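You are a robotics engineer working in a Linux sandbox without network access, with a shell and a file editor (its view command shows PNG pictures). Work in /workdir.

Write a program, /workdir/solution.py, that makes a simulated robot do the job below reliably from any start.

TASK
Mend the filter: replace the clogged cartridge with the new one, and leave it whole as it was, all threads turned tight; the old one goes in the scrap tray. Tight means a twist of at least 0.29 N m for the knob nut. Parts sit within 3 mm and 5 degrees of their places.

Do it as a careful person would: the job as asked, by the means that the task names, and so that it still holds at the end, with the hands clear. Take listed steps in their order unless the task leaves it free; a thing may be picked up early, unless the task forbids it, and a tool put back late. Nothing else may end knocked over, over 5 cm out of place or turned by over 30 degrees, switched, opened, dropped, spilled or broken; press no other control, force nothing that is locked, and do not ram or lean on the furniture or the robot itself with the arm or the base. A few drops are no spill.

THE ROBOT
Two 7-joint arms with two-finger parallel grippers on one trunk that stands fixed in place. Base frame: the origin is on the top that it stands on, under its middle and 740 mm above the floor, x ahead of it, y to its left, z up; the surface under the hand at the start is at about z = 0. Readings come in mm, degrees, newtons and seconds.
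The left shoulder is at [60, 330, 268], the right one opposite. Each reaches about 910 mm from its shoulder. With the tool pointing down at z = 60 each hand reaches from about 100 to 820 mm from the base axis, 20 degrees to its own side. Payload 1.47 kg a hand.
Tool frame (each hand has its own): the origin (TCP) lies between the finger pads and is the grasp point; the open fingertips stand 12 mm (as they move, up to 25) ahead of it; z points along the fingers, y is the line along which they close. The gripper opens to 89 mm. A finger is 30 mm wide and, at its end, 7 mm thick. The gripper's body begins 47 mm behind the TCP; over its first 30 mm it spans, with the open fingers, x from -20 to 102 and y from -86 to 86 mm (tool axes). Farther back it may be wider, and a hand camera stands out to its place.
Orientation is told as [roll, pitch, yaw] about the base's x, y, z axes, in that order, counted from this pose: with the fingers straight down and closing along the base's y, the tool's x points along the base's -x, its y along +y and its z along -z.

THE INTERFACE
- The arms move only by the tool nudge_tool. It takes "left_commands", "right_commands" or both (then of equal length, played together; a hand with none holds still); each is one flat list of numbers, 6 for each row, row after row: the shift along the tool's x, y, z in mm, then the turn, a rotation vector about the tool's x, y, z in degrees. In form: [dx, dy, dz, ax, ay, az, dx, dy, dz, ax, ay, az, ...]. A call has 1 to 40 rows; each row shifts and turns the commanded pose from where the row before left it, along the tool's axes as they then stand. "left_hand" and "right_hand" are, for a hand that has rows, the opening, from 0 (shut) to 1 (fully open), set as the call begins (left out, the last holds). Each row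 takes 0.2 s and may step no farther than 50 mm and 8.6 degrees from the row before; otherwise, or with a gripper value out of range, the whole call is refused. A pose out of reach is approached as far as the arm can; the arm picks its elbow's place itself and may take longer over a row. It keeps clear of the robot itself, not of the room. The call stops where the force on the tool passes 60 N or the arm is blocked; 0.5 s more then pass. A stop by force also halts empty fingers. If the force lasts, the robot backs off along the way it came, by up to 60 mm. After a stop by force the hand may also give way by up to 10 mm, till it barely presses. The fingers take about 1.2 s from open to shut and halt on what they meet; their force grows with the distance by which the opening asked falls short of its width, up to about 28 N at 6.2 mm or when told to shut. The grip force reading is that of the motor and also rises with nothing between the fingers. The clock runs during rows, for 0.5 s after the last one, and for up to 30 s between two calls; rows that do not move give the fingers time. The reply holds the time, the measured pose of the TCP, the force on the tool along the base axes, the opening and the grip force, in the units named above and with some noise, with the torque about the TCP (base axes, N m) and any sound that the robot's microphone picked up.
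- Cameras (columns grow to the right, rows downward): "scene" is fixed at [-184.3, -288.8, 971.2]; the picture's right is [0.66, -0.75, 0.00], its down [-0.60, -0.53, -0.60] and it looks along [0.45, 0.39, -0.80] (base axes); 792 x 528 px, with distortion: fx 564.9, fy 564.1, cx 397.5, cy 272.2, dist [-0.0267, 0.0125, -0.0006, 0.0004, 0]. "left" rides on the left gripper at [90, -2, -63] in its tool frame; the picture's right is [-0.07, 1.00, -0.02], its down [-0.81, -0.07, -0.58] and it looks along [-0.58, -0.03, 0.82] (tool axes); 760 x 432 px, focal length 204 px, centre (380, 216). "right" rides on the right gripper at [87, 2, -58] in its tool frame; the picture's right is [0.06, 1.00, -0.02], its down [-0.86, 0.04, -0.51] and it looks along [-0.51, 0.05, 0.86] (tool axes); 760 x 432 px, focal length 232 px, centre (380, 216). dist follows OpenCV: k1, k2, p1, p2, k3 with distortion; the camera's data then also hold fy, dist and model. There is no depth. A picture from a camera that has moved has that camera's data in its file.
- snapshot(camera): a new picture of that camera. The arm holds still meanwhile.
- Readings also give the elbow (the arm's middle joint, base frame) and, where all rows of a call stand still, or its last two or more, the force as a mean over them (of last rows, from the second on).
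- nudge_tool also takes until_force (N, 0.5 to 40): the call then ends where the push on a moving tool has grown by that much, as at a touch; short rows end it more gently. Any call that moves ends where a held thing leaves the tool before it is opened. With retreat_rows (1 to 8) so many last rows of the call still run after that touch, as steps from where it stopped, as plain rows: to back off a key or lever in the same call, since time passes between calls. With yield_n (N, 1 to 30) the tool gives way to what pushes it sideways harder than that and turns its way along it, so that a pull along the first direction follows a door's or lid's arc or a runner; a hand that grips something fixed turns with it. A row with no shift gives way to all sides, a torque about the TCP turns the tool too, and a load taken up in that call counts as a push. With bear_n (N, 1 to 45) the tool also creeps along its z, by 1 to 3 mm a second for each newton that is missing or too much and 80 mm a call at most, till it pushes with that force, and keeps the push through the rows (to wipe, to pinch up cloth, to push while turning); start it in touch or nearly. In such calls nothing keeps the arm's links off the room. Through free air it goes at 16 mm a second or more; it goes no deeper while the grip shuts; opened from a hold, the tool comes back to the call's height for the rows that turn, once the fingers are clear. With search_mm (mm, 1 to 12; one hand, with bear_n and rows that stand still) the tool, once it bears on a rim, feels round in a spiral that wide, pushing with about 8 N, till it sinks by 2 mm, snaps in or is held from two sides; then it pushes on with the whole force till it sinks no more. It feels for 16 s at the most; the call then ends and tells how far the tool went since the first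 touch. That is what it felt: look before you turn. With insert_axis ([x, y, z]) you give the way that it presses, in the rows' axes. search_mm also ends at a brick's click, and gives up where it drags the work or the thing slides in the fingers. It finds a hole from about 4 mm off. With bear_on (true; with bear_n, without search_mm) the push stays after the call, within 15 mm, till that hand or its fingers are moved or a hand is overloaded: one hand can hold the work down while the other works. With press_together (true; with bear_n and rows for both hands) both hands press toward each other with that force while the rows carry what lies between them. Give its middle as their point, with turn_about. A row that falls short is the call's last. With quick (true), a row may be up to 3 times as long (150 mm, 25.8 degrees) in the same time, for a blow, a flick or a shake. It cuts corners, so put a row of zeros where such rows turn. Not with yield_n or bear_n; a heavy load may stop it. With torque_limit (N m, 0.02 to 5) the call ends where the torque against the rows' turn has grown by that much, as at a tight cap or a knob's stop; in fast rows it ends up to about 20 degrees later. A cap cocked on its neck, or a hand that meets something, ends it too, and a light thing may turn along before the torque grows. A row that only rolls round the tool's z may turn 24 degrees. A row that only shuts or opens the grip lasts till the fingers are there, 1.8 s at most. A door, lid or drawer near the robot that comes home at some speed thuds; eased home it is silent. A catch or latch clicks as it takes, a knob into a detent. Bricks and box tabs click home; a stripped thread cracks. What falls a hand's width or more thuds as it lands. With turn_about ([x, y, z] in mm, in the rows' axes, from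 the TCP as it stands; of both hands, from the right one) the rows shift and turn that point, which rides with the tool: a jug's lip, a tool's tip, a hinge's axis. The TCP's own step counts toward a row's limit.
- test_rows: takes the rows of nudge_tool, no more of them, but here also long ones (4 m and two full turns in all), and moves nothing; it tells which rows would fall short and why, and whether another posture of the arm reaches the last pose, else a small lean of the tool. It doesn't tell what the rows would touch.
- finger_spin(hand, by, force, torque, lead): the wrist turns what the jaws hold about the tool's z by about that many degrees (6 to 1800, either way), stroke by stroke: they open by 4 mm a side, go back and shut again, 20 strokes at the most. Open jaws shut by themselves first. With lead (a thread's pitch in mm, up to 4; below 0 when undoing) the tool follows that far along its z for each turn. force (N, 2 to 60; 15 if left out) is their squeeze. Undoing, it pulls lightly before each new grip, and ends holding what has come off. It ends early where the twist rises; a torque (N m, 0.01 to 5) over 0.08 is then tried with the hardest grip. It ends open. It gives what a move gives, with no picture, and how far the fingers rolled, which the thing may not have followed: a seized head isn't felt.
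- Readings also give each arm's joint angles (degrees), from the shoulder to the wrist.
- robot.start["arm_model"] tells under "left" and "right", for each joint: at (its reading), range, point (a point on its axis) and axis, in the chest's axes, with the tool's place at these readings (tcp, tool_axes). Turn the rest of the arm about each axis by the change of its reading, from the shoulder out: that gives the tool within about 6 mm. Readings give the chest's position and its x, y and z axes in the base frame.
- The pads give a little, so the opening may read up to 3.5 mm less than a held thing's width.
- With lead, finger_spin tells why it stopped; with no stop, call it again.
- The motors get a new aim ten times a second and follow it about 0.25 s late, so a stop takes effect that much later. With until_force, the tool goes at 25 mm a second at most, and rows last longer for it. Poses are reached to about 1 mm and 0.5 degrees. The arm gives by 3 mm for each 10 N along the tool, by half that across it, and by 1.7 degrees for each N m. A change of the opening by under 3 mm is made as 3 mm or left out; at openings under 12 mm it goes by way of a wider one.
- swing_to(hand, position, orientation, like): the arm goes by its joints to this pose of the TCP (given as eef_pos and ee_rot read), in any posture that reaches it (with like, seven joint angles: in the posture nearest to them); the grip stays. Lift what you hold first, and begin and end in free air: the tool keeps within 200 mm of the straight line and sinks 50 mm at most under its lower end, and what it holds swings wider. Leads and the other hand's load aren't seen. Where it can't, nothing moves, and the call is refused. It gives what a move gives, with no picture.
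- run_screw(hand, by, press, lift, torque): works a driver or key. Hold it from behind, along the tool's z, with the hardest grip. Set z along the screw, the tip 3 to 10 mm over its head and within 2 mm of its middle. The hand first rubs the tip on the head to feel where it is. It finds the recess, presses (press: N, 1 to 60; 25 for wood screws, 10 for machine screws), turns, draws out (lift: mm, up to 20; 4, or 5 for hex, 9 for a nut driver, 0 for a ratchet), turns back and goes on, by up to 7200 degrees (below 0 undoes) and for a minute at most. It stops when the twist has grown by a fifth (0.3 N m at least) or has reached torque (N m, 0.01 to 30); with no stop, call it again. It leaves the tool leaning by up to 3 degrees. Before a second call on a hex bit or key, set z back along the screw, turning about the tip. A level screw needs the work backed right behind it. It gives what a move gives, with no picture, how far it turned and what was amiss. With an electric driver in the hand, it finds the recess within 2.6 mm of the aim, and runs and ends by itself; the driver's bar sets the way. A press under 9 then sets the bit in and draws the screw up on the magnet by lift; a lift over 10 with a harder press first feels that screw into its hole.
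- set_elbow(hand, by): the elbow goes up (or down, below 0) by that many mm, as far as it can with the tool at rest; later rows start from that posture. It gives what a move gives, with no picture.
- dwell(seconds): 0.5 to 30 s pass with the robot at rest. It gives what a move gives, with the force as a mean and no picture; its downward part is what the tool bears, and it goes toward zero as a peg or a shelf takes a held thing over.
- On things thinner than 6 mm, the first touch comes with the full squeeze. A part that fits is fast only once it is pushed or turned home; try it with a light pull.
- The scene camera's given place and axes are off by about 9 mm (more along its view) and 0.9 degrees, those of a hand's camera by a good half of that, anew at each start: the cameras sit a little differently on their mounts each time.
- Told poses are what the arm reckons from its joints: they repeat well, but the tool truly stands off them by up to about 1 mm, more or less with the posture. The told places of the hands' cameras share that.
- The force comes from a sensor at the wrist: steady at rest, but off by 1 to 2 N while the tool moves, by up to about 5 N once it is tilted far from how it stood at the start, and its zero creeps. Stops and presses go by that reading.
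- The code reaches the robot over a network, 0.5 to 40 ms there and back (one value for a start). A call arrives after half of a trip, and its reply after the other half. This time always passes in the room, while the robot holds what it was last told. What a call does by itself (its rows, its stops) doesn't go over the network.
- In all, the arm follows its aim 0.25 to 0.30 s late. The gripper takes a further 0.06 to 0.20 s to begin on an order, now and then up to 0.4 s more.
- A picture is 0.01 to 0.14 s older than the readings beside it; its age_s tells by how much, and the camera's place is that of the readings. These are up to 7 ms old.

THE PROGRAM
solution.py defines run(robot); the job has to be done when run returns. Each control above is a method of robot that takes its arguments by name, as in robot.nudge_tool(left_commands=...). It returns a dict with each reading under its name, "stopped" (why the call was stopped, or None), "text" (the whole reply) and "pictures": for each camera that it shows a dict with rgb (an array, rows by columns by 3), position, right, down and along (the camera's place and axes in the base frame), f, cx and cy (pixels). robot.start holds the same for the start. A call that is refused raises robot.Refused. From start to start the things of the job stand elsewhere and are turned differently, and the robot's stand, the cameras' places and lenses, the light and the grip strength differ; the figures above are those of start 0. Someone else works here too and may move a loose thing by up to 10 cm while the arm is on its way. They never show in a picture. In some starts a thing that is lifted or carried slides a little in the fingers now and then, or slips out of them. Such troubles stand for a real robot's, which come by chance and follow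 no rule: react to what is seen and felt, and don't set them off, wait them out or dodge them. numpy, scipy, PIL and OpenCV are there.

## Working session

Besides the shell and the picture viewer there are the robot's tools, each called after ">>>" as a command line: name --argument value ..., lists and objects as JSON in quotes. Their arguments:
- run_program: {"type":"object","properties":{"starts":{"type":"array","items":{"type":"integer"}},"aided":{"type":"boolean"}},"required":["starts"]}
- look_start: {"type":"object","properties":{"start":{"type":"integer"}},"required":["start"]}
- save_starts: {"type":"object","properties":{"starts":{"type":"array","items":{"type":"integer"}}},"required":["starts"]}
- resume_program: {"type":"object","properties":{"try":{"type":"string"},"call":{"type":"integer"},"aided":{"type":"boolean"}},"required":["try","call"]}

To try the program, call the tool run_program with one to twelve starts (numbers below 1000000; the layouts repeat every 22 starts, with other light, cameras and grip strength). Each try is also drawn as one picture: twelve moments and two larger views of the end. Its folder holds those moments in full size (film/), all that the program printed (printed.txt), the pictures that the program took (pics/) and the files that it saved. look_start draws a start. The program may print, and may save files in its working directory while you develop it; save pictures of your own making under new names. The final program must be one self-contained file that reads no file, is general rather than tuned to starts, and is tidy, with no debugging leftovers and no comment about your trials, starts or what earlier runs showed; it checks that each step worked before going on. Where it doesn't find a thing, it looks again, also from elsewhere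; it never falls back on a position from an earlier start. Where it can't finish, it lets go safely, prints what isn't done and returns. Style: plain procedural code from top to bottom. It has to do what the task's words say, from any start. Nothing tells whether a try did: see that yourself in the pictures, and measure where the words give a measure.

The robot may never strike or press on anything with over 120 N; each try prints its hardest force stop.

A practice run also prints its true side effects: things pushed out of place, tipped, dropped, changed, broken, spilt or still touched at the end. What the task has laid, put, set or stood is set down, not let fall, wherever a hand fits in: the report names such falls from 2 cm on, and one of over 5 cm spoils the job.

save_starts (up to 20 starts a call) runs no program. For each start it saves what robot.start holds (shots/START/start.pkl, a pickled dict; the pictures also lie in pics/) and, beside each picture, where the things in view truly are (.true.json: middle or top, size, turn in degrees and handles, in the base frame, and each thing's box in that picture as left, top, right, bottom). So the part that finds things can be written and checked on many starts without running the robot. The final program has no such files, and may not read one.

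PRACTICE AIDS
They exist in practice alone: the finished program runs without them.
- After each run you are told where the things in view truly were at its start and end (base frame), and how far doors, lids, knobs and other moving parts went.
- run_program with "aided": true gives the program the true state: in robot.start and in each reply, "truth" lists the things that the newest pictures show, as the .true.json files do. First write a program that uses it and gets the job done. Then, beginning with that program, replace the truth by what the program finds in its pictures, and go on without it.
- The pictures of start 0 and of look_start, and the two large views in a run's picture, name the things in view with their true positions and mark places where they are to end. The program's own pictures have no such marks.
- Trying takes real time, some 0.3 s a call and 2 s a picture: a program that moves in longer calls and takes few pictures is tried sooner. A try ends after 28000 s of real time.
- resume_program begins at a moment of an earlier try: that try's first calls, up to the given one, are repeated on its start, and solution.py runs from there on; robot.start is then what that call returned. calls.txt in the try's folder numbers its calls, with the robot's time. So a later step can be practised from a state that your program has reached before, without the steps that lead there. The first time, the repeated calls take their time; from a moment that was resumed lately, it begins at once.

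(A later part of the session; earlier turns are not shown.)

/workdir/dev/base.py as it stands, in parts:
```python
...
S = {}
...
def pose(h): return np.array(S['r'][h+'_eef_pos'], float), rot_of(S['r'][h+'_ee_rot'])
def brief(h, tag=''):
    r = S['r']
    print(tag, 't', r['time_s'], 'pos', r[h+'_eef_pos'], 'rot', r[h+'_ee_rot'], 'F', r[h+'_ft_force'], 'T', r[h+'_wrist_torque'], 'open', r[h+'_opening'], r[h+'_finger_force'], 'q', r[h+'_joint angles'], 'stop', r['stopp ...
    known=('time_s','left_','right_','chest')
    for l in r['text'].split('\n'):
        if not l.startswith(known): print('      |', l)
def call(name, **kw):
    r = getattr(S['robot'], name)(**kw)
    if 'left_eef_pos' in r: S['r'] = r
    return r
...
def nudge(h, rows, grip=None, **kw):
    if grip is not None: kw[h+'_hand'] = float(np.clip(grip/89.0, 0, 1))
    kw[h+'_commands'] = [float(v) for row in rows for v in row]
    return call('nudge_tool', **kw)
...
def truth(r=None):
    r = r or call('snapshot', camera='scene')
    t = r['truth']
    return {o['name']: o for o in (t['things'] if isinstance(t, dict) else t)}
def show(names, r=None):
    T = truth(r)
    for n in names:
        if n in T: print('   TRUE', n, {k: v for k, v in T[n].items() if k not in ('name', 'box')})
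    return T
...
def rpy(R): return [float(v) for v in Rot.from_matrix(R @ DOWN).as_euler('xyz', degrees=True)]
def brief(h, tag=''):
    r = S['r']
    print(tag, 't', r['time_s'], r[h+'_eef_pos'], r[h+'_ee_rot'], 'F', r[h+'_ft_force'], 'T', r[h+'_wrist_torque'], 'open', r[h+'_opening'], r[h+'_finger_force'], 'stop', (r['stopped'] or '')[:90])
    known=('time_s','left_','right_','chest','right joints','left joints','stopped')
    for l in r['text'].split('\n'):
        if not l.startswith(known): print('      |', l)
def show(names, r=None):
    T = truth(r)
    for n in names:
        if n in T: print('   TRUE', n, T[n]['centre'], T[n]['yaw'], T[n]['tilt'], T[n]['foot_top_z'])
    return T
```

>>> resume_program --try "007_start0" --call 164 --aided true

```text
start 0: the program ran to its end; ended at 446 s after 62 calls; force stops 0; side effects: rf knob is still touched; picture: runs/008_start0/film.png
truly, at the start (base frame, mm): filter housing middle [163.0, 69.0, 74.0], turned -71.0 degrees; new cartridge middle [308.0, 149.0, 41.0], turned -78.0 degrees; filter cover middle [163.0, 69.0, 102.0], turned -71.0 degrees; knob nut middle [163.0, 69.0, 146.0], turned 73.0 degrees; clogged cartridge middle [163.0, 69.0, 65.0], turned -71.0 degrees; tray top [266.0, -178.0, 4.0], turned -82.0 degrees; leaflet middle [579.0, 371.0, 132.0], turned -87.0 degrees; scrap tray middle [266.0, -178.0, 17.0], turned -82.0 degrees
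truly, at the end (base frame, mm): filter housing middle [161.0, 66.0, 74.0], turned -71.0 degrees; new cartridge middle [160.0, 66.0, 65.0], turned -77.0 degrees; filter cover middle [160.0, 66.0, 102.0], turned -74.0 degrees; knob nut middle [161.0, 66.0, 146.0], turned -66.0 degrees; clogged cartridge middle [266.0, -177.0, 45.0], turned -71.0 degrees; tray top [266.0, -178.0, 4.0], turned -82.0 degrees; leaflet middle [579.0, 371.0, 132.0], turned -87.0 degrees; scrap tray middle [266.0, -178.0, 17.0], turned -82.0 degrees
0] -60.0 0 [135.0, 157.0]
   TRUE filter housing [161.0, 66.0, 74.0] -71.0 0 [0.0, 148.0]
tight t 433.6 [161.4, 66.7, 158.8] [0.0, -0.2, -147.1] F [0.7, -0.3, 0.0] T [0.17, 0.18, 0.57] open 40.5 27.5 stop 
   TRUE knob nut [161.0, 66.0, 146.0] -61.0 0 [135.0, 157.0]
   TRUE filter housing [161.0, 66.0, 74.0] -71.0 0 [0.0, 148.0]
tight t 434.9 [161.5, 66.7, 158.7] [0.0, -0.1, -151.2] F [0.7, -0.4, 0.3] T [-0.01, 0.06, 0.51] open 40.7 27.6 stop 
   TRUE knob nut [161.0, 66.0, 146.0] -61.0 0 [135.0, 157.0]
   TRUE filter housing [161.0, 66.0, 74.0] -71.0 0 [0.0, 148.0]
tight t 436.2 [161.5, 66.6, 158.7] [0.0, 0.0, -155.5] F [0.3, -1.1, 1.1] T [-0.22, -0.21, 0.19] open 40.5 28.0 stop 
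   TRUE knob nut [161.0, 66.0, 146.0] -62.0 0 [135.0, 157.0]
   TRUE filter housing [161.0, 66.0, 74.0] -71.0 0 [0.0, 148.0]
tight t 437.6 [161.6, 66.6, 158.7] [0.0, 0.0, -159.2] F [0.2, -0.8, 0.9] T [-0.15, -0.15, 0.33] open 40.5 27.4 stop 
   TRUE knob nut [161.0, 66.0, 146.0] -62.0 0 [135.0, 157.0]
   TRUE filter housing [161.0, 66.0, 74.0] -71.0 0 [0.0, 148.0]
tight t 438.9 [161.7, 66.6, 158.7] [0.0, 0.1, -162.9] F [0.7, -1.5, 0.7] T [0.15, -0.05, 0.38] open 40.5 27.5 stop 
   TRUE knob nut [161.0, 66.0, 146.0] -62.0 0 [135.0, 157.0]
   TRUE filter housing [161.0, 66.0, 74.0] -71.0 0 [0.0, 148.0]
tight t 440.3 [161.7, 66.5, 158.7] [0.0, 0.1, -167.3] F [0.4, -0.7, 0.4] T [-0.04, -0.11, 0.44] open 40.7 27.8 stop 
   TRUE knob nut [161.0, 66.0, 146.0] -63.0 0 [135.0, 157.0]
   TRUE filter housing [161.0, 66.0, 74.0] -71.0 0 [0.0, 148.0]
tight t 441.6 [161.9, 66.5, 158.7] [0.1, 0.1, -171.3] F [2.1, -2.5, 1.0] T [-0.04, 0.0, 0.51] open 40.7 27.8 stop 
   TRUE knob nut [161.0, 66.0, 146.0] -65.0 0 [135.0, 157.0]
   TRUE filter housing [161.0, 66.0, 74.0] -71.0 0 [0.0, 148.0]
tight t 443.0 [161.3, 66.2, 158.8] [0.1, 0.2, -175.1] F [0.2, 0.4, 0.1] T [0.08, 0.05, 0.33] open 40.5 27.6 stop 
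   TRUE knob nut [161.0, 66.0, 146.0] -65.0 0 [135.0, 157.0]
   TRUE filter housing [161.0, 66.0, 74.0] -71.0 0 [0.0, 148.0]
tight t 444.3 [161.4, 66.2, 158.8] [0.0, 0.2, -179.0] F [0.1, -1.2, 1.3] T [-0.22, -0.02, 0.55] open 40.5 27.1 stop 
   TRUE knob nut [161.0, 66.0, 146.0] -66.0 0 [135.0, 157.0]
   TRUE filter housing [161.0, 66.0, 74.0] -71.0 0 [0.0, 148.0]
tight t 445.7 [161.3, 66.2, 158.8] [0.1, 0.0, 176.7] F [0.5, 1.1, 0.1] T [-0.18, 0.07, 0.54] open 40.5 28.1 stop 
   TRUE knob nut [161.0, 66.0, 146.0] -66.0 0 [135.0, 157.0]
   TRUE filter housing [161.0, 66.0, 74.0] -71.0 0 [0.0, 148.0]
```

```bash
cd /workdir; d=$(ls -d runs/* | tail -1); cat $d/printed.txt | head -70
```

```text
up t 346.9 [163.0, 68.3, 180.3] [0.4, -0.2, -109.7] F [0.2, 0.2, -0.5] T [-0.03, 0.02, -0.01] open 40.7 27.4 stop 
still t 347.6 [163.0, 68.5, 180.2] [0.4, -0.2, -109.7] F [0.1, 0.2, -0.3] T [-0.03, 0.01, -0.01] open 40.7 27.1 stop 
still t 348.4 [162.9, 68.5, 180.2] [0.4, -0.2, -109.7] F [0.1, 0.1, -0.2] T [-0.01, 0.01, -0.01] open 40.7 27.6 stop 
x0.3 t 349.1 [163.0, 68.5, 180.3] [0.4, -0.2, -109.7] F [0.1, 0.1, -0.3] T [-0.02, 0.01, 0.0] open 40.7 27.6 stop 
x0.3 t 349.9 [163.0, 68.5, 180.3] [0.4, -0.2, -109.7] F [0.1, 0.1, -0.3] T [-0.02, 0.0, -0.01] open 40.7 27.2 stop 
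x-0.3 t 350.6 [163.0, 68.5, 180.3] [0.4, -0.2, -109.7] F [0.2, 0.1, -0.3] T [-0.03, 0.01, -0.01] open 40.7 27.4 stop 
x-0.3 t 351.4 [163.0, 68.5, 180.3] [0.4, -0.2, -109.7] F [0.2, 0.1, -0.3] T [-0.01, 0.01, -0.01] open 40.7 27.2 stop 
x-0.3 t 352.1 [163.0, 68.5, 180.3] [0.4, -0.2, -109.7] F [0.2, 0.1, -0.3] T [-0.02, 0.01, -0.01] open 40.7 28.0 stop 
x10 t 352.8 [165.7, 77.4, 180.0] [0.4, -0.2, -109.6] F [0.1, -0.3, -0.3] T [0.03, 0.01, -0.02] open 40.7 27.5 stop 
x-10 t 353.7 [162.9, 67.8, 180.3] [0.3, -0.1, -109.7] F [0.1, 0.2, -0.4] T [-0.03, 0.0, -0.01] open 40.7 27.2 stop 
still t 354.5 [162.9, 67.9, 180.3] [0.4, -0.2, -109.7] F [0.1, 0.2, -0.3] T [-0.03, 0.01, -0.01] open 40.7 27.6 stop 
still t 355.2 [162.9, 67.9, 180.3] [0.4, -0.2, -109.7] F [0.1, 0.1, -0.3] T [-0.02, 0.0, -0.01] open 40.7 27.0 stop 
touch t 357.0 [163.2, 68.5, 174.3] [0.4, -0.2, -109.7] F [0.0, -0.2, 0.7] T [0.01, -0.01, -0.01] open 40.7 27.4 stop stopped in row 7 (right hand): the force on the tool changed by as much as was asked; the 
search t 362.4 [161.0, 66.8, 166.7] [0.2, 0.0, -109.7] F [0.2, 0.6, 0.8] T [0.01, 0.05, -0.03] open 40.7 27.5 stop stopped in row 3 (right hand): it sank and bears again, or is held from two sides; the com
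      | the right tool went since the first touch: [-2.5, -2.4, -7.8]
   TRUE knob nut [161.0, 66.0, 152.0] 85.0 0 [141.0, 163.0]
   TRUE filter housing [161.0, 66.0, 74.0] -71.0 0 [0.0, 148.0]
still t 363.6 [161.0, 66.8, 166.7] [0.2, 0.0, -109.7] F [0.4, 0.5, 0.3] T [-0.01, 0.06, -0.04] open 40.7 27.4 stop 
[47.0, -7.9, 28.3, 135.3, 4.5, 51.8, 1.9]
turn t 366.1 [160.9, 65.9, 166.3] [0.0, 0.3, 106.7] F [2.0, -1.8, 1.0] T [-0.16, 0.2, 0.01] open 40.7 27.5 stop 
   TRUE knob nut [161.0, 66.0, 151.0] -59.0 0 [140.0, 163.0]
grip t 370.9 [160.7, 66.3, 165.9] [0.0, -0.1, -14.2] F [-0.2, -1.9, 1.0] T [-0.04, 0.01, 0.03] open 40.7 28.2 stop 
turn t 373.5 [160.9, 65.9, 165.0] [0.0, 0.0, 107.0] F [-0.1, -0.1, 0.2] T [-0.04, 0.05, 0.0] open 40.7 27.8 stop 
   TRUE knob nut [161.0, 66.0, 151.0] 62.0 0 [139.0, 162.0]
grip t 378.5 [160.8, 66.3, 165.1] [0.0, -0.4, -13.9] F [0.0, -0.9, 0.6] T [-0.06, 0.01, -0.01] open 40.7 27.7 stop 
turn t 381.5 [160.9, 66.5, 164.3] [0.0, 0.0, 107.0] F [0.4, 0.1, 0.1] T [-0.01, 0.03, -0.02] open 40.7 28.6 stop 
   TRUE knob nut [161.0, 66.0, 150.0] -177.0 0 [139.0, 161.0]
grip t 386.5 [161.3, 66.3, 163.8] [-0.1, -0.3, -14.1] F [1.3, -2.4, 1.1] T [-0.03, 0.01, 0.0] open 40.7 27.9 stop 
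turn t 389.1 [160.6, 66.9, 162.9] [0.0, 0.0, 106.9] F [0.1, -0.4, 0.1] T [-0.02, 0.03, 0.02] open 40.7 28.3 stop 
   TRUE knob nut [161.0, 66.0, 149.0] -56.0 0 [138.0, 160.0]
grip t 394.2 [161.0, 66.2, 162.8] [0.1, -0.2, -13.8] F [0.2, 0.0, 0.5] T [-0.04, 0.02, 0.02] open 40.5 28.1 stop 
turn t 396.7 [160.8, 66.6, 161.9] [0.0, 0.0, 107.0] F [1.2, 1.6, 0.1] T [-0.22, 0.37, -0.05] open 40.5 27.6 stop 
   TRUE knob nut [161.0, 66.0, 148.0] 65.0 0 [137.0, 160.0]
grip t 401.8 [160.8, 66.4, 162.1] [-0.1, -0.2, -14.0] F [0.3, -0.3, 0.5] T [-0.01, 0.03, 0.02] open 40.5 28.1 stop 
turn t 404.3 [160.9, 66.3, 161.4] [-0.1, 0.0, 107.0] F [-0.5, -0.4, 0.6] T [-0.02, -0.01, 0.03] open 40.5 28.1 stop 
   TRUE knob nut [161.0, 66.0, 148.0] -174.0 0 [136.0, 159.0]
grip t 409.9 [160.3, 66.3, 161.3] [0.0, -0.2, -13.9] F [-1.7, -2.4, 1.3] T [0.05, -0.01, -0.02] open 40.5 26.7 stop 
turn t 412.4 [160.9, 66.2, 160.4] [0.0, 0.1, 106.9] F [0.9, -2.9, 0.6] T [-0.01, -0.03, 0.03] open 40.5 27.0 stop 
   TRUE knob nut [161.0, 66.0, 147.0] -53.0 0 [136.0, 158.0]
grip t 417.5 [161.0, 66.5, 160.4] [-0.1, -0.2, -13.8] F [-0.1, -1.5, 0.7] T [-0.06, 0.03, 0.02] open 40.5 27.8 stop 
turn t 420.0 [160.8, 66.3, 159.6] [-0.1, 0.0, 106.8] F [-0.1, -0.2, 2.5] T [-0.04, 0.05, -0.02] open 40.5 28.0 stop 
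   TRUE knob nut [161.0, 66.0, 146.0] 67.0 0 [135.0, 157.0]
grip t 425.1 [160.5, 66.4, 159.0] [0.0, -0.5, -14.0] F [-0.4, -1.7, 0.7] T [-0.08, 0.0, 0.01] open 40.5 27.6 stop 
turn t 426.8 [161.2, 66.8, 158.8] [0.0, 0.2, -128.2] F [0.1, 1.2, 0.0] T [0.05, 0.06, -0.34] open 40.5 28.0 stop stopped in row 7 (right hand): the torque grew by the amount asked; the commanded pose is 
   TRUE knob nut [161.0, 66.0, 146.0] -49.0 0 [135.0, 157.0]
tight t 428.2 [161.3, 66.8, 158.7] [0.0, -0.1, -131.5] F [0.0, -0.4, 0.6] T [-0.19, -0.31, 0.17] open 40.5 27.7 stop 
   TRUE knob nut [161.0, 66.0, 146.0] -52.0 0 [135.0, 157.0]
   TRUE filter housing [161.0, 66.0, 74.0] -71.0 0 [0.0, 148.0]
tight t 429.5 [161.3, 66.8, 158.7] [0.0, 0.0, -135.3] F [0.8, -0.2, 0.1] T [0.22, 0.25, 0.39] open 40.5 28.0 stop 
   TRUE knob nut [161.0, 66.0, 146.0] -55.0 0 [135.0, 157.0]
   TRUE filter housing [161.0, 66.0, 74.0] -71.0 0 [0.0, 148.0]
tight t 430.9 [161.5, 66.9, 158.8] [0.0, 0.0, -139.3] F [0.8, -0.2, -0.2] T [0.15, 0.22, 0.39] open 40.5 27.7 stop 
   TRUE knob nut [161.0, 66.0, 146.0] -58.0 0 [135.0, 157.0]
   TRUE filter housing [161.0, 66.0, 74.0] -71.0 0 [0.0, 148.0]
tight t 432.2 [161.2, 66.6, 158.8] [0.0, 0.1, -143.3] F [0.0, -0.2, 0.5] T [-0.02, 0.06, 0.55] open 40.5 28.0 stop 
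   TRUE knob nut [161.0, 66.0, 146.0] -60.0 0 [135.0, 157.0]
   TRUE filter housing [161.0, 66.0, 74.0] -71.0 0 [0.0, 148.0]
tight t 433.6 [161.4, 66.7, 158.8] [0.0, -0.2, -147.1] F [0.7, -0.3, 0.0] T [0.17, 0.18, 0.57] open 40.5 27.5 stop 
   TRUE knob nut [161.0, 66.0, 146.0] -61.0 0 [135.0, 157.0]
   TRUE filter housing [161.0, 66.0, 74.0] -71.0 0 [0.0, 148.0]
tight t 434.9 [161.5, 66.7, 158.7] [0.0, -0.1, -151.2] F [0.7, -0.4, 0.3] T [-0.01, 0.06, 0.51] open 40.7 27.6 stop 
   TRUE knob nut [161.0, 66.0, 146.0] -61.0 0 [135.0, 157.0]
   TRUE filter housing [161.0, 66.0, 74.0] -71.0 0 [0.0, 148.0]
tight t 436.2 [161.5, 66.6, 158.7] [0.0, 0.0, -155.5] F [0.3, -1.1, 1.1] T [-0.22, -0.21, 0.19] open 40.5 28.0 stop 
   TRUE knob nut [161.0, 66.0, 146.0] -62.0 0 [135.0, 157.0]
   TRUE filter housing [161.0, 66.0, 74.0] -71.0 0 [0.0, 148.0]
tight t 437.6 [161.6, 66.6, 158.7] [0.0, 0.0, -159.2] F [0.2, -0.8, 0.9] T [-0.15, -0.15, 0.33] open 40.5 27.4 stop 
   TRUE knob nut [161.0, 66.0, 146.0] -62.0 0 [135.0, 157.0]
   TRUE filter housing [161.0, 66.0, 74.0] -71.0 0 [0.0, 148.0]
tight t 438.9 [161.7, 66.6, 158.7] [0.0, 0.1, -162.9] F [0.7, -1.5, 0.7] T [0.15, -0.05, 0.38] open 40.5 27.5 stop 
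```

```bash
cd /workdir && cat > dev/kin.py <<'E'
import numpy as np,pickle
from scipy.spatial.transform import Rotation as Rot
from scipy.optimize import least_squares
st=pickle.load(open('/workdir/shots/0/start.pkl','rb'))
def fk(h,q):
    m=st['arm_model'][h]; R=np.eye(3); t=np.zeros(3)
    for a,p,q0,qq in zip(m['axis'],m['point'],m['at'],q):
        Q=Rot.from_rotvec(np.array(a)*(qq-q0),degrees=True).as_matrix(); p=np.array(p)
        t=t+R@(p-Q@p); R=R@Q
    return R@m['tcp']+t+[0,0,267.9], R@np.array(m['tool_axes']).T
def frame(psi, lean=0):
    return Rot.from_euler('z', psi, degrees=True).as_matrix() @ Rot.from_euler('y', -lean, degrees=True).as_matrix() @ np.diag([1.,-1,-1])
def ik(h,p,R):
    sg=1 if h=='right' else -1
    a=np.degrees(np.arctan2(p[1]+330*sg,p[0]-60))
    def f(q):
        P,Q=fk(h,q); return np.r_[P-p,300*Rot.from_matrix(Q.T@R).as_rotvec(),q[2]*.1]
    s=least_squares(f,[a*sg,0,0,110,0,70,0]); return s.x.round(1),round(s.cost,3)
if __name__=='__main__':
    print(frame(0,30).round(2))
    for h,p,psi,l in [('right',[330,-150,330],34,0),('right',[320,-60,420],0,10),('right',[320,-260,400],0,10),('right',[320,130,400],0,10),('left',[60,700,380],90,0),('left',[0,690,380],100,0),('left',[330,150,330],-34,0)]:
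        print(h,p,ik(h,np.array(p,float),frame(psi,l)))
E
python3 dev/kin.py; python3 -c "
import json,numpy as np,pickle
D=[]
for i in range(22):
    t={o['name']:o for o in json.load(open(f'shots/{i}/pics/000_scene.true.json'))['things']}
    z=t['filter housing']['foot_top_z'][0]; H=t['filter housing']['size']; s=(H[0]+H[1]+H[2])/470
    D.append([s,z]+[v/s for n in ['new cartridge','filter cover','knob nut'] for v in t[n]['size'][1:]]+[(v-z)/s for n in ['clogged cartridge','filter cover','knob nut','filter housing'] for v in t[n]['foot_top_z']]+t['scrap tray']['size']+[t['tray']['top'][2]-z])
D=np.array(D);np.set_printoptions(precision=2,suppress=True,linewidth=200);print(D.mean(0));print(D.min(0));print(D.max(0))
from dev.kin import *
DOWN=np.diag([-1.,1,-1])
C=[]
for i in range(40):
    s=pickle.load(open(f'shots/{i}/start.pkl','rb'))
    for h in ('right','left'):
        p=s['pictures'][h];R=Rot.from_euler('xyz',s[h+'_ee_rot'],degrees=True).as_matrix()@DOWN
        C.append(np.r_[R.T@(p['position']-s[h+'_eef_pos']),R.T@p['along'],p['f'],p['cx'],p['cy'],'dist' in p,p['rgb'].shape[:2]])
    if i<22: print(i,s['left_joint angles'],s['right_joint angles'])
C=np.array(C);print(C.min(0));print(C.max(0))
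"
```

```text
[[ 0.87  0.    0.5 ]
 [ 0.   -1.    0.  ]
 [ 0.5   0.   -0.87]]
right [330, -150, 330] (array([ 33.7, -30.1,   0. , 128.1,  -0. ,  82. ,  -0.3]), np.float64(0.0))
right [320, -60, 420] (array([ 51.1, -23.1,   0. , 109.8,  -7.8,  86.9,  51.1]), np.float64(0.0))
right [320, -260, 400] (array([ 17.8, -46.4,   0. , 128.7,  -3.1,  88.1,  17.7]), np.float64(0.0))
right [320, 130, 400] (array([64.7,  8. ,  0. , 80.5, -9. , 87.3, 64.8]), np.float64(0.0))
left [60, 700, 380] (array([-90., -20.,   0., 112.,  -0.,  88.,   0.]), np.float64(0.0))
left [0, 690, 380] (array([-99.5, -21. ,  -0. , 112.8,  -0. ,  88.2,   0.5]), np.float64(0.0))
left [330, 150, 330] (array([ 33.7, -30.1,   0. , 128.1,  -0. ,  82. ,  -0.3]), np.float64(0.0))
[  0.97  -5.36  54.01  87.84  82.9   68.88  44.13  23.95  25.97 113.85  75.88 144.81 145.62 169.71   0.   159.91 171.45 128.77  35.41   4.  ]
[  0.93 -10.    53.57  87.35  82.46  68.44  43.67  23.5   24.96 113.23  75.29 144.08 144.08 167.93   0.   158.99 158.   120.    32.     3.  ]
[  1.02   0.    54.48  88.52  83.4   69.55  44.47  24.35  26.83 114.41  76.51 145.5  147.53 171.1    0.   160.9  183.   140.    38.     5.  ]
0 [89.9, -45.4, -64.3, 104.2, -40.3, 97.3, -151.7] [43.8, -13.1, -5.6, 103.4, -1.3, 89.7, -141.6]
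1 [-75.2, -17.0, 47.2, 106.6, 12.4, 85.2, 149.6] [33.8, 12.0, 9.0, 87.4, -1.9, 80.7, -137.1]
2 [64.7, -24.9, -24.8, 114.1, -10.2, 88.7, -137.8] [90.1, -36.1, -58.4, 116.8, -30.4, 84.9, -139.9]
3 [-7.1, 12.9, 40.5, 85.4, -8.2, 84.8, -146.6] [76.2, -47.9, -54.1, 121.1, -37.0, 91.4, -147.8]
4 [48.9, -14.2, -9.8, 111.0, -2.4, 83.0, -140.4] [64.7, -29.9, -36.5, 122.4, -17.4, 82.8, -145.7]
5 [52.3, -37.1, -18.6, 125.6, -11.1, 89.9, -142.9] [42.7, -17.3, 4.1, 107.7, 1.2, 89.6, -133.4]
6 [26.3, 11.5, 16.8, 83.8, -3.3, 85.3, -137.0] [-60.2, -29.8, 26.6, 114.8, 12.8, 92.4, 143.8]
7 [45.8, -33.2, -24.7, 125.6, -13.3, 85.3, -154.2] [60.1, -21.9, -20.9, 104.1, -7.7, 96.5, -140.3]
8 [77.2, -55.4, -45.4, 118.0, -37.2, 104.1, -143.2] [44.1, -14.8, 4.0, 104.4, 1.1, 90.4, -132.0]
9 [51.0, -30.8, -16.6, 119.1, -8.4, 90.8, -143.4] [61.1, -30.4, -23.3, 120.4, -11.5, 88.0, -138.9]
10 [39.0, -25.1, -6.6, 118.5, -2.8, 86.5, -146.8] [53.4, -19.2, -15.8, 121.3, -5.3, 77.2, -140.3]
11 [40.2, -35.2, -21.5, 125.2, -12.2, 88.1, -157.2] [54.8, -19.6, -17.1, 121.8, -5.8, 77.0, -139.9]
12 [51.7, -19.4, -14.1, 112.9, -4.6, 86.0, -141.3] [62.4, -38.7, -36.7, 130.0, -22.3, 83.2, -145.0]
13 [47.6, -18.0, -10.4, 118.9, -3.4, 78.9, -141.7] [58.2, -25.4, -20.4, 116.7, -8.7, 87.4, -139.9]
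14 [53.4, -23.8, -16.7, 116.0, -6.6, 86.9, -141.5] [56.5, -21.0, -18.2, 114.9, -6.5, 85.2, -140.0]
15 [65.9, -24.0, -25.2, 109.4, -10.0, 92.5, -137.8] [56.6, -19.1, -17.9, 106.6, -5.8, 91.6, -140.4]
16 [48.8, -17.9, -11.3, 116.1, -3.7, 81.4, -141.4] [57.3, -22.6, -19.4, 118.1, -7.4, 83.3, -139.8]
17 [52.9, -23.7, -16.4, 118.0, -6.4, 85.0, -141.5] [67.2, -30.0, -26.1, 110.2, -12.8, 97.0, -137.4]
18 [43.6, -13.4, -5.1, 117.6, -1.1, 75.6, -140.8] [71.4, -40.8, -52.2, 122.0, -31.2, 86.4, -150.6]
19 [30.0, 11.2, 12.6, 87.7, -2.4, 81.4, -137.2] [-60.3, -32.8, 45.9, 120.6, 23.0, 84.2, 158.1]
20 [33.1, 8.7, 6.8, 86.8, -1.1, 84.5, -139.9] [69.2, -59.6, -35.1, 127.5, -30.8, 104.5, -139.0]
21 [66.3, -44.1, -38.9, 130.7, -26.1, 86.7, -142.0] [38.5, -12.6, -0.6, 105.6, -0.1, 87.0, -142.1]
[ 82.67  -6.68 -64.9   -0.58  -0.07   0.81 201.9  380.   216.     0.   432.   760.  ]
[ 94.2    6.54 -57.5   -0.44   0.07   0.9  255.3  380.   216.     0.   432.   760.  ]
```

```bash
cd /workdir && cat >> dev/base.py <<'E'
P={}
def path_rows(h, a, b, step=45., start=None):
    a=np.array(a,float); b=np.array(b,float)
    n=int(max(1,np.ceil(np.linalg.norm(b[:3]-a[:3])/step),np.ceil(np.linalg.norm(b[3:]-a[3:])/7.5)))
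    p0,R0=start or (a[:3],frame(*a[3:])); rows=[]
    for i in range(1,n+1):
        c=a+(b-a)*i/n; R=frame(*c[3:])
        rows.append(list(R0.T@(c[:3]-p0))+list(Rot.from_matrix(R0.T@R).as_rotvec(degrees=True))); p0,R0=c[:3],R
    return rows
def go(h,b,step=45.,**kw):
    rows=path_rows(h,P[h],b,step,pose(h)); P[h]=np.array(b,float)
    for i in range(0,len(rows),40): r=nudge(h,rows[i:i+40],**kw)
    return r
def swing(h,b,like):
    P[h]=np.array(b,float)
    try: call('swing_to',hand=h,position=[float(v) for v in b[:3]],orientation=rpy(frame(*b[3:])),like=like)
    except Exception as e: print('REFUSED',e)
    brief(h,'swing'); print(S['r'][h+'_joint angles'])
SH=[]
def shot(h,tag):
    r=call('snapshot',camera=h); p=r['pictures'][h]
    SH.append(dict(tag=tag,pic=p,pos=pose(h)[0],R=pose(h)[1],opening=S['r'][h+'_opening'],truth=r.get('truth')))
def testp(h,pts):
    a=P[h]; p0,R0=pose(h); rows=[]
    for b in pts:
        b=np.array(b,float); n=int(max(1,np.ceil(np.abs(b[3:]-a[3:]).max()/60)))
        for i in range(1,n+1):
            c=a+(b-a)*i/n; R=frame(*c[3:])
            rows+=list(R0.T@(c[:3]-p0))+list(Rot.from_matrix(R0.T@R).as_rotvec(degrees=True)); p0,R0=c[:3],R
        a=b
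    try: r=call('test_rows',**{h+'_commands':[float(v) for v in rows]})
    except Exception as e: return 'REF '+str(e)
    return r['text'].replace('\n',' // ')
E
cat > dev/e7.py <<'E'
def run(robot):
    S['robot']=robot; S['r']=robot.start
    T=truth(robot.start); h='right'; Z=[0]*6
    up=[max(0,390-S['r'][k+'_eef_pos'][2])/2 for k in('left','right')]
    call('nudge_tool',left_commands=[0,0,-up[0],0,0,0]*2,right_commands=[0,0,-up[1],0,0,0]*2)
    swing('left',[430,330,390,0,0],[0,-20,0,112,0,88,0])
    swing('left',[0,690,390,100,0],[-100,-20,0,112,0,88,0])
    swing(h,[320,-260,400,0,10],[18,-46,0,129,-3,88,18]); shot(h,'survey')
    go(h,[320,130,400,0,10]); shot(h,'survey')
    c=np.array(T['knob nut']['centre'])+[0,0,12]
    a=np.degrees(np.arctan2(c[1]+330,c[0]-60))
    def view(dpsi,lean,back,side=0):
        R=frame(a+dpsi,lean); return [*(c-R[:,2]*back+R[:,1]*side),a+dpsi,lean]
    for v in [(0,0,130),(0,35,40),(-100,0,40),(0,0,30),(100,0,40)]:
        go(h,view(*v)); brief(h,'view'); shot(h,'view')
    nudge(h,[Z],grip=60)
    go(h,view(100,0,2),step=10); nudge(h,[Z],grip=0); nudge(h,[Z]*4); brief(h,'grip'); shot(h,'held')
    for k in range(8):
        nudge(h,[[0,0,0,0,0,-1.5]]*2+[Z]*2); brief(h,'undo'); show(['knob nut','filter housing'],S['r'])
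    pickle.dump(SH,open('shots.pkl','wb'))
E
cat dev/base.py dev/e7.py > solution.py
```

```text
(no output)
```

>>> run_program --starts '[1,3,6,7,10,14,15,16,17,18,19,20]' --aided true

```text
start 1: the program ran to its end; ended at 46 s after 30 calls; force stops 0; side effects: rf knob is still touched; rf knob was turned back after it was tightened; picture: runs/009_start1/film.png
truly, at the start (base frame, mm): filter housing middle [213.0, 128.0, 73.0], turned -94.0 degrees; new cartridge middle [212.0, 271.0, 39.0], turned 93.0 degrees; filter cover middle [213.0, 128.0, 101.0], turned -94.0 degrees; knob nut middle [213.0, 128.0, 146.0], turned 55.0 degrees; clogged cartridge middle [213.0, 128.0, 63.0], turned -94.0 degrees; tray top [260.0, -184.0, 2.0], turned -85.0 degrees; leaflet middle [456.0, 217.0, 130.0], turned -91.0 degrees; scrap tray middle [260.0, -184.0, 15.0], turned -85.0 degrees
truly, at the end (base frame, mm): filter housing middle [213.0, 128.0, 73.0], turned -94.0 degrees; new cartridge middle [212.0, 271.0, 39.0], turned 93.0 degrees; filter cover middle [213.0, 128.0, 101.0], turned -94.0 degrees; knob nut middle [213.0, 128.0, 146.0], turned 79.0 degrees; clogged cartridge middle [213.0, 128.0, 63.0], turned -94.0 degrees; tray top [260.0, -184.0, 2.0], turned -85.0 degrees; leaflet middle [456.0, 217.0, 130.0], turned -91.0 degrees; scrap tray middle [260.0, -184.0, 15.0], turned -85.0 degrees
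op 
view t 19.6 [205.2, 106.0, 190.1] [0.1, 34.7, -108.5] F [-0.5, 0.5, -1.1] T [0.04, -0.08, -0.04] open 88.8 0.2 stop 
view t 23.1 [213.1, 128.1, 198.1] [0.2, -0.2, 151.6] F [-0.3, 0.4, -0.3] T [-0.05, -0.04, -0.01] open 88.8 0.1 stop 
view t 26.5 [213.0, 128.8, 188.3] [0.0, 0.1, -108.5] F [0.0, 0.0, -0.2] T [0.0, 0.0, 0.0] open 88.8 0.0 stop 
view t 30.0 [213.8, 127.1, 197.8] [0.2, 0.0, -8.6] F [0.2, 0.0, -0.2] T [0.01, 0.04, -0.01] open 88.8 0.0 stop 
grip t 35.6 [212.5, 128.5, 160.4] [0.1, 0.0, -8.5] F [-0.1, 3.0, 0.0] T [-0.01, 0.02, -0.02] open 40.7 27.9 stop 
undo t 37.0 [212.5, 128.6, 160.4] [0.1, 0.0, -5.5] F [-0.8, -0.6, 2.7] T [-0.03, -0.02, -0.03] open 40.7 28.2 stop 
   TRUE knob nut [213.0, 128.0, 146.0] 58.0 0 [135.0, 158.0]
   TRUE filter housing [213.0, 128.0, 73.0] -94.0 0 [-2.0, 148.0]
undo t 38.3 [212.5, 128.5, 160.4] [0.1, 0.0, -2.7] F [-0.5, -0.6, 2.7] T [0.0, 0.01, -0.03] open 40.7 28.3 stop 
   TRUE knob nut [213.0, 128.0, 146.0] 61.0 0 [135.0, 158.0]
   TRUE filter housing [213.0, 128.0, 73.0] -94.0 0 [-2.0, 148.0]
undo t 39.7 [212.5, 128.5, 160.4] [0.1, 0.0, 0.5] F [-0.8, -1.1, 2.7] T [0.02, -0.04, -0.03] open 40.7 27.8 stop 
   TRUE knob nut [213.0, 128.0, 146.0] 64.0 0 [135.0, 158.0]
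   TRUE filter housing [213.0, 128.0, 73.0] -94.0 0 [-2.0, 148.0]
undo t 41.0 [212.5, 128.5, 160.4] [0.1, 0.0, 3.3] F [-0.4, -1.0, 2.7] T [0.01, 0.02, -0.01] open 40.7 28.4 stop 
   TRUE knob nut [213.0, 128.0, 146.0] 67.0 0 [135.0, 158.0]
   TRUE filter housing [213.0, 128.0, 73.0] -94.0 0 [-2.0, 148.0]
undo t 42.4 [212.5, 128.5, 160.4] [0.0, 0.1, 6.4] F [-0.3, -0.5, 2.5] T [0.01, 0.01, -0.03] open 40.7 27.8 stop 
   TRUE knob nut [213.0, 128.0, 146.0] 70.0 0 [135.0, 158.0]
   TRUE filter housing [213.0, 128.0, 73.0] -94.0 0 [-2.0, 148.0]
undo t 43.8 [212.6, 128.5, 160.4] [0.0, 0.1, 9.6] F [-0.5, -1.1, 2.7] T [0.06, 0.01, -0.02] open 40.7 28.0 stop 
   TRUE knob nut [213.0, 128.0, 146.0] 73.0 0 [135.0, 158.0]
   TRUE filter housing [213.0, 128.0, 73.0] -94.0 0 [-2.0, 148.0]
undo t 45.1 [212.6, 128.5, 160.4] [0.0, 0.1, 12.2] F [-0.6, -0.6, 2.7] T [-0.02, 0.0, -0.01] open 40.7 27.9 stop 
   TRUE knob nut [213.0, 128.0, 146.0] 76.0 0 [135.0, 158.0]
   TRUE filter housing [213.0, 128.0, 73.0] -94.0 0 [-2.0, 148.0]
undo t 46.5 [212.6, 128.5, 160.4] [0.0, 0.1, 15.6] F [-0.4, -0.8, 2.9] T [0.01, 0.02, -0.02] open 40.7 28.1 stop 
   TRUE knob nut [213.0, 128.0, 146.0] 79.0 0 [135.0, 158.0]
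   TRUE filter housing [213.0, 128.0, 73.0] -94.0 0 [-2.0, 148.0]

start 3: the program ran to its end; ended at 45 s after 30 calls; force stops 0; side effects: rf knob is still touched; rf knob was turned back after it was tightened; picture: runs/009_start3/film.png
truly, at the start (base frame, mm): filter housing middle [280.0, -111.0, 69.0], turned -142.0 degrees; new cartridge middle [194.0, 305.0, 35.0], turned 58.0 degrees; filter cover middle [280.0, -111.0, 98.0], turned -142.0 degrees; knob nut middle [280.0, -111.0, 143.0], turned 80.0 degrees; clogged cartridge middle [280.0, -111.0, 60.0], turned -142.0 degrees; tray top [236.0, -335.0, -2.0], turned -99.0 degrees; leaflet middle [599.0, 190.0, 127.0], turned -83.0 degrees; scrap tray middle [236.0, -335.0, 13.0], turned -99.0 degrees
truly, at the end (base frame, mm): filter housing middle [280.0, -111.0, 69.0], turned -142.0 degrees; new cartridge middle [194.0, 305.0, 35.0], turned 58.0 degrees; filter cover middle [280.0, -111.0, 98.0], turned -142.0 degrees; knob nut middle [280.0, -111.0, 143.0], turned 103.0 degrees; clogged cartridge middle [280.0, -111.0, 60.0], turned -142.0 degrees; tray top [236.0, -335.0, -2.0], turned -99.0 degrees; scrap tray middle [236.0, -335.0, 13.0], turned -99.0 degrees; leaflet middle [599.0, 190.0, 127.0], turned -83.0 degrees
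] F [0.0, -1.1, -0.4] T [0.16, -0.02, 0.06] open 88.9 0.1 stop 
view t 22.1 [280.1, -111.0, 194.7] [0.1, 0.4, 124.7] F [0.0, 0.1, 0.1] T [-0.03, 0.0, 0.0] open 88.9 0.0 stop 
view t 25.4 [280.1, -111.1, 185.3] [-0.4, -0.1, -134.6] F [-0.2, 0.0, -0.1] T [0.0, -0.03, 0.0] open 88.9 0.0 stop 
view t 28.8 [280.1, -110.7, 194.7] [0.4, -0.1, -35.3] F [0.1, 0.0, -0.2] T [0.0, 0.0, 0.0] open 88.9 0.0 stop 
grip t 34.7 [279.7, -111.0, 157.3] [-0.1, -0.2, -35.4] F [-0.4, 0.0, 0.5] T [0.02, -0.08, 0.01] open 40.9 27.3 stop 
undo t 36.0 [279.7, -111.0, 157.3] [-0.1, -0.2, -32.1] F [0.4, 1.1, 0.2] T [-0.13, -0.06, 0.02] open 40.9 27.5 stop 
   TRUE knob nut [280.0, -111.0, 143.0] 83.0 0 [132.0, 154.0]
   TRUE filter housing [280.0, -111.0, 69.0] -142.0 0 [-6.0, 144.0]
undo t 37.4 [279.7, -111.0, 157.3] [-0.1, -0.2, -29.4] F [-0.8, -1.1, 1.5] T [0.08, -0.06, 0.02] open 40.9 27.5 stop 
   TRUE knob nut [280.0, -111.0, 143.0] 85.0 0 [132.0, 154.0]
   TRUE filter housing [280.0, -111.0, 69.0] -142.0 0 [-6.0, 144.0]
undo t 38.7 [279.7, -111.0, 157.3] [-0.1, -0.2, -26.5] F [-0.4, 0.2, 0.1] T [-0.02, -0.13, 0.04] open 40.9 26.9 stop 
   TRUE knob nut [280.0, -111.0, 143.0] 88.0 0 [132.0, 154.0]
   TRUE filter housing [280.0, -111.0, 69.0] -142.0 0 [-6.0, 144.0]
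undo t 40.0 [279.7, -111.0, 157.4] [-0.1, -0.2, -23.4] F [-1.2, -0.6, 1.9] T [0.15, -0.13, 0.01] open 40.9 27.3 stop 
   TRUE knob nut [280.0, -111.0, 143.0] 91.0 0 [132.0, 154.0]
   TRUE filter housing [280.0, -111.0, 69.0] -142.0 0 [-6.0, 144.0]
undo t 41.4 [279.7, -111.0, 157.4] [-0.1, -0.2, -20.2] F [-1.2, -2.4, 1.6] T [0.31, -0.06, 0.0] open 40.9 27.0 stop 
   TRUE knob nut [280.0, -111.0, 143.0] 95.0 0 [132.0, 154.0]
   TRUE filter housing [280.0, -111.0, 69.0] -142.0 0 [-6.0, 144.0]
undo t 42.7 [279.7, -111.0, 157.4] [-0.1, -0.2, -17.2] F [-0.2, -1.8, 0.9] T [0.13, 0.09, -0.04] open 40.9 27.3 stop 
   TRUE knob nut [280.0, -111.0, 143.0] 97.0 0 [132.0, 154.0]
   TRUE filter housing [280.0, -111.0, 69.0] -142.0 0 [-6.0, 144.0]
undo t 44.0 [279.7, -111.1, 157.4] [-0.1, -0.2, -14.1] F [1.0, 2.3, -0.1] T [-0.3, 0.03, 0.03] open 40.9 27.0 stop 
   TRUE knob nut [280.0, -111.0, 143.0] 101.0 0 [132.0, 154.0]
   TRUE filter housing [280.0, -111.0, 69.0] -142.0 0 [-6.0, 144.0]
undo t 45.4 [279.7, -111.0, 157.4] [-0.1, -0.1, -11.2] F [0.3, -1.2, 0.7] T [0.08, 0.15, -0.04] open 40.9 27.3 stop 
   TRUE knob nut [280.0, -111.0, 143.0] 103.0 0 [132.0, 154.0]
   TRUE filter housing [280.0, -111.0, 69.0] -142.0 0 [-6.0, 144.0]

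start 6: the program ran to its end; ended at 45 s after 30 calls; force stops 0; side effects: rf knob is still touched; rf knob was turned back after it was tightened; picture: runs/009_start6/film.png
truly, at the start (base frame, mm): filter housing middle [301.0, -112.0, 71.0], turned -35.0 degrees; new cartridge middle [222.0, 76.0, 36.0], turned -3.0 degrees; filter cover middle [301.0, -112.0, 100.0], turned -35.0 degrees; knob nut middle [301.0, -112.0, 144.0], turned -35.0 degrees; clogged cartridge middle [301.0, -112.0, 61.0], turned -35.0 degrees; tray top [251.0, -337.0, -2.0], turned -88.0 degrees; leaflet middle [565.0, 128.0, 127.0], turned -90.0 degrees; scrap tray middle [251.0, -337.0, 11.0], turned -88.0 degrees
truly, at the end (base frame, mm): filter housing middle [301.0, -112.0, 71.0], turned -35.0 degrees; new cartridge middle [222.0, 76.0, 36.0], turned -3.0 degrees; filter cover middle [301.0, -112.0, 100.0], turned -35.0 degrees; knob nut middle [301.0, -112.0, 144.0], turned -11.0 degrees; clogged cartridge middle [301.0, -112.0, 61.0], turned -35.0 degrees; tray top [251.0, -337.0, -2.0], turned -88.0 degrees; scrap tray middle [251.0, -337.0, 11.0], turned -88.0 degrees; leaflet middle [565.0, 128.0, 127.0], turned -90.0 degrees
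open 88.9 0.0 stop 
      | head pan, tilt: [-12.9, 60.7]
grip t 34.2 [300.4, -111.6, 158.1] [-0.2, 0.0, -38.0] F [-3.3, -2.4, 3.5] T [0.12, -0.16, -0.01] open 41.8 27.5 stop 
      | head pan, tilt: [-12.9, 60.7]
undo t 35.6 [300.3, -111.6, 158.0] [-0.2, -0.1, -34.8] F [0.2, -0.8, -0.4] T [0.19, -0.23, -0.07] open 41.8 27.2 stop 
      | head pan, tilt: [-12.9, 60.7]
   TRUE knob nut [301.0, -112.0, 144.0] -32.0 0 [132.0, 155.0]
   TRUE filter housing [301.0, -112.0, 71.0] -35.0 0 [-5.0, 147.0]
undo t 37.0 [300.3, -111.7, 158.0] [-0.2, -0.1, -31.7] F [1.8, 1.7, 0.1] T [-0.29, 0.17, 0.03] open 41.8 27.1 stop 
      | head pan, tilt: [-12.9, 60.7]
   TRUE knob nut [301.0, -112.0, 144.0] -29.0 0 [132.0, 155.0]
   TRUE filter housing [301.0, -112.0, 71.0] -35.0 0 [-5.0, 147.0]
undo t 38.3 [300.3, -111.7, 158.0] [-0.2, 0.0, -29.1] F [1.6, 2.0, -0.3] T [-0.16, 0.13, 0.03] open 41.8 27.1 stop 
      | head pan, tilt: [-12.9, 60.7]
   TRUE knob nut [301.0, -112.0, 144.0] -26.0 0 [132.0, 155.0]
   TRUE filter housing [301.0, -112.0, 71.0] -35.0 0 [-5.0, 147.0]
undo t 39.7 [300.3, -111.7, 158.0] [-0.3, -0.1, -25.8] F [-0.2, 0.4, 0.0] T [-0.11, -0.01, -0.01] open 41.8 27.5 stop 
      | head pan, tilt: [-12.9, 60.7]
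   TRUE knob nut [301.0, -112.0, 144.0] -23.0 0 [132.0, 155.0]
   TRUE filter housing [301.0, -112.0, 71.0] -35.0 0 [-5.0, 147.0]
undo t 41.0 [300.2, -111.8, 158.0] [-0.2, -0.1, -23.2] F [-0.3, 0.4, 0.1] T [-0.08, -0.02, -0.03] open 41.8 26.7 stop 
      | head pan, tilt: [-12.9, 60.7]
   TRUE knob nut [301.0, -112.0, 144.0] -20.0 0 [132.0, 155.0]
   TRUE filter housing [301.0, -112.0, 71.0] -35.0 0 [-5.0, 147.0]
undo t 42.4 [300.2, -111.8, 158.0] [-0.2, -0.1, -19.9] F [-0.2, 0.2, 0.1] T [-0.05, -0.04, -0.01] open 41.8 26.9 stop 
      | head pan, tilt: [-12.9, 60.7]
   TRUE knob nut [301.0, -112.0, 144.0] -17.0 0 [132.0, 155.0]
   TRUE filter housing [301.0, -112.0, 71.0] -35.0 0 [-5.0, 147.0]
undo t 43.7 [300.1, -111.8, 158.0] [-0.2, -0.2, -17.1] F [0.0, 0.1, 0.2] T [-0.06, 0.0, -0.02] open 41.8 27.1 stop 
      | head pan, tilt: [-12.9, 60.7]
   TRUE knob nut [301.0, -112.0, 144.0] -14.0 0 [132.0, 155.0]
   TRUE filter housing [301.0, -112.0, 71.0] -35.0 0 [-5.0, 147.0]
undo t 45.1 [300.2, -111.9, 158.0] [-0.2, 0.0, -13.8] F [-0.4, 0.0, 0.0] T [-0.05, -0.01, -0.03] open 41.8 27.0 stop 
      | head pan, tilt: [-12.9, 60.7]
   TRUE knob nut [301.0, -112.0, 144.0] -11.0 0 [132.0, 155.0]
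   TRUE filter housing [301.0, -112.0, 71.0] -35.0 0 [-5.0, 147.0]

start 7: the program ran to its end; ended at 45 s after 30 calls; force stops 0; side effects: rf knob is still touched; rf knob was turned back after it was tightened; picture: runs/009_start7/film.png
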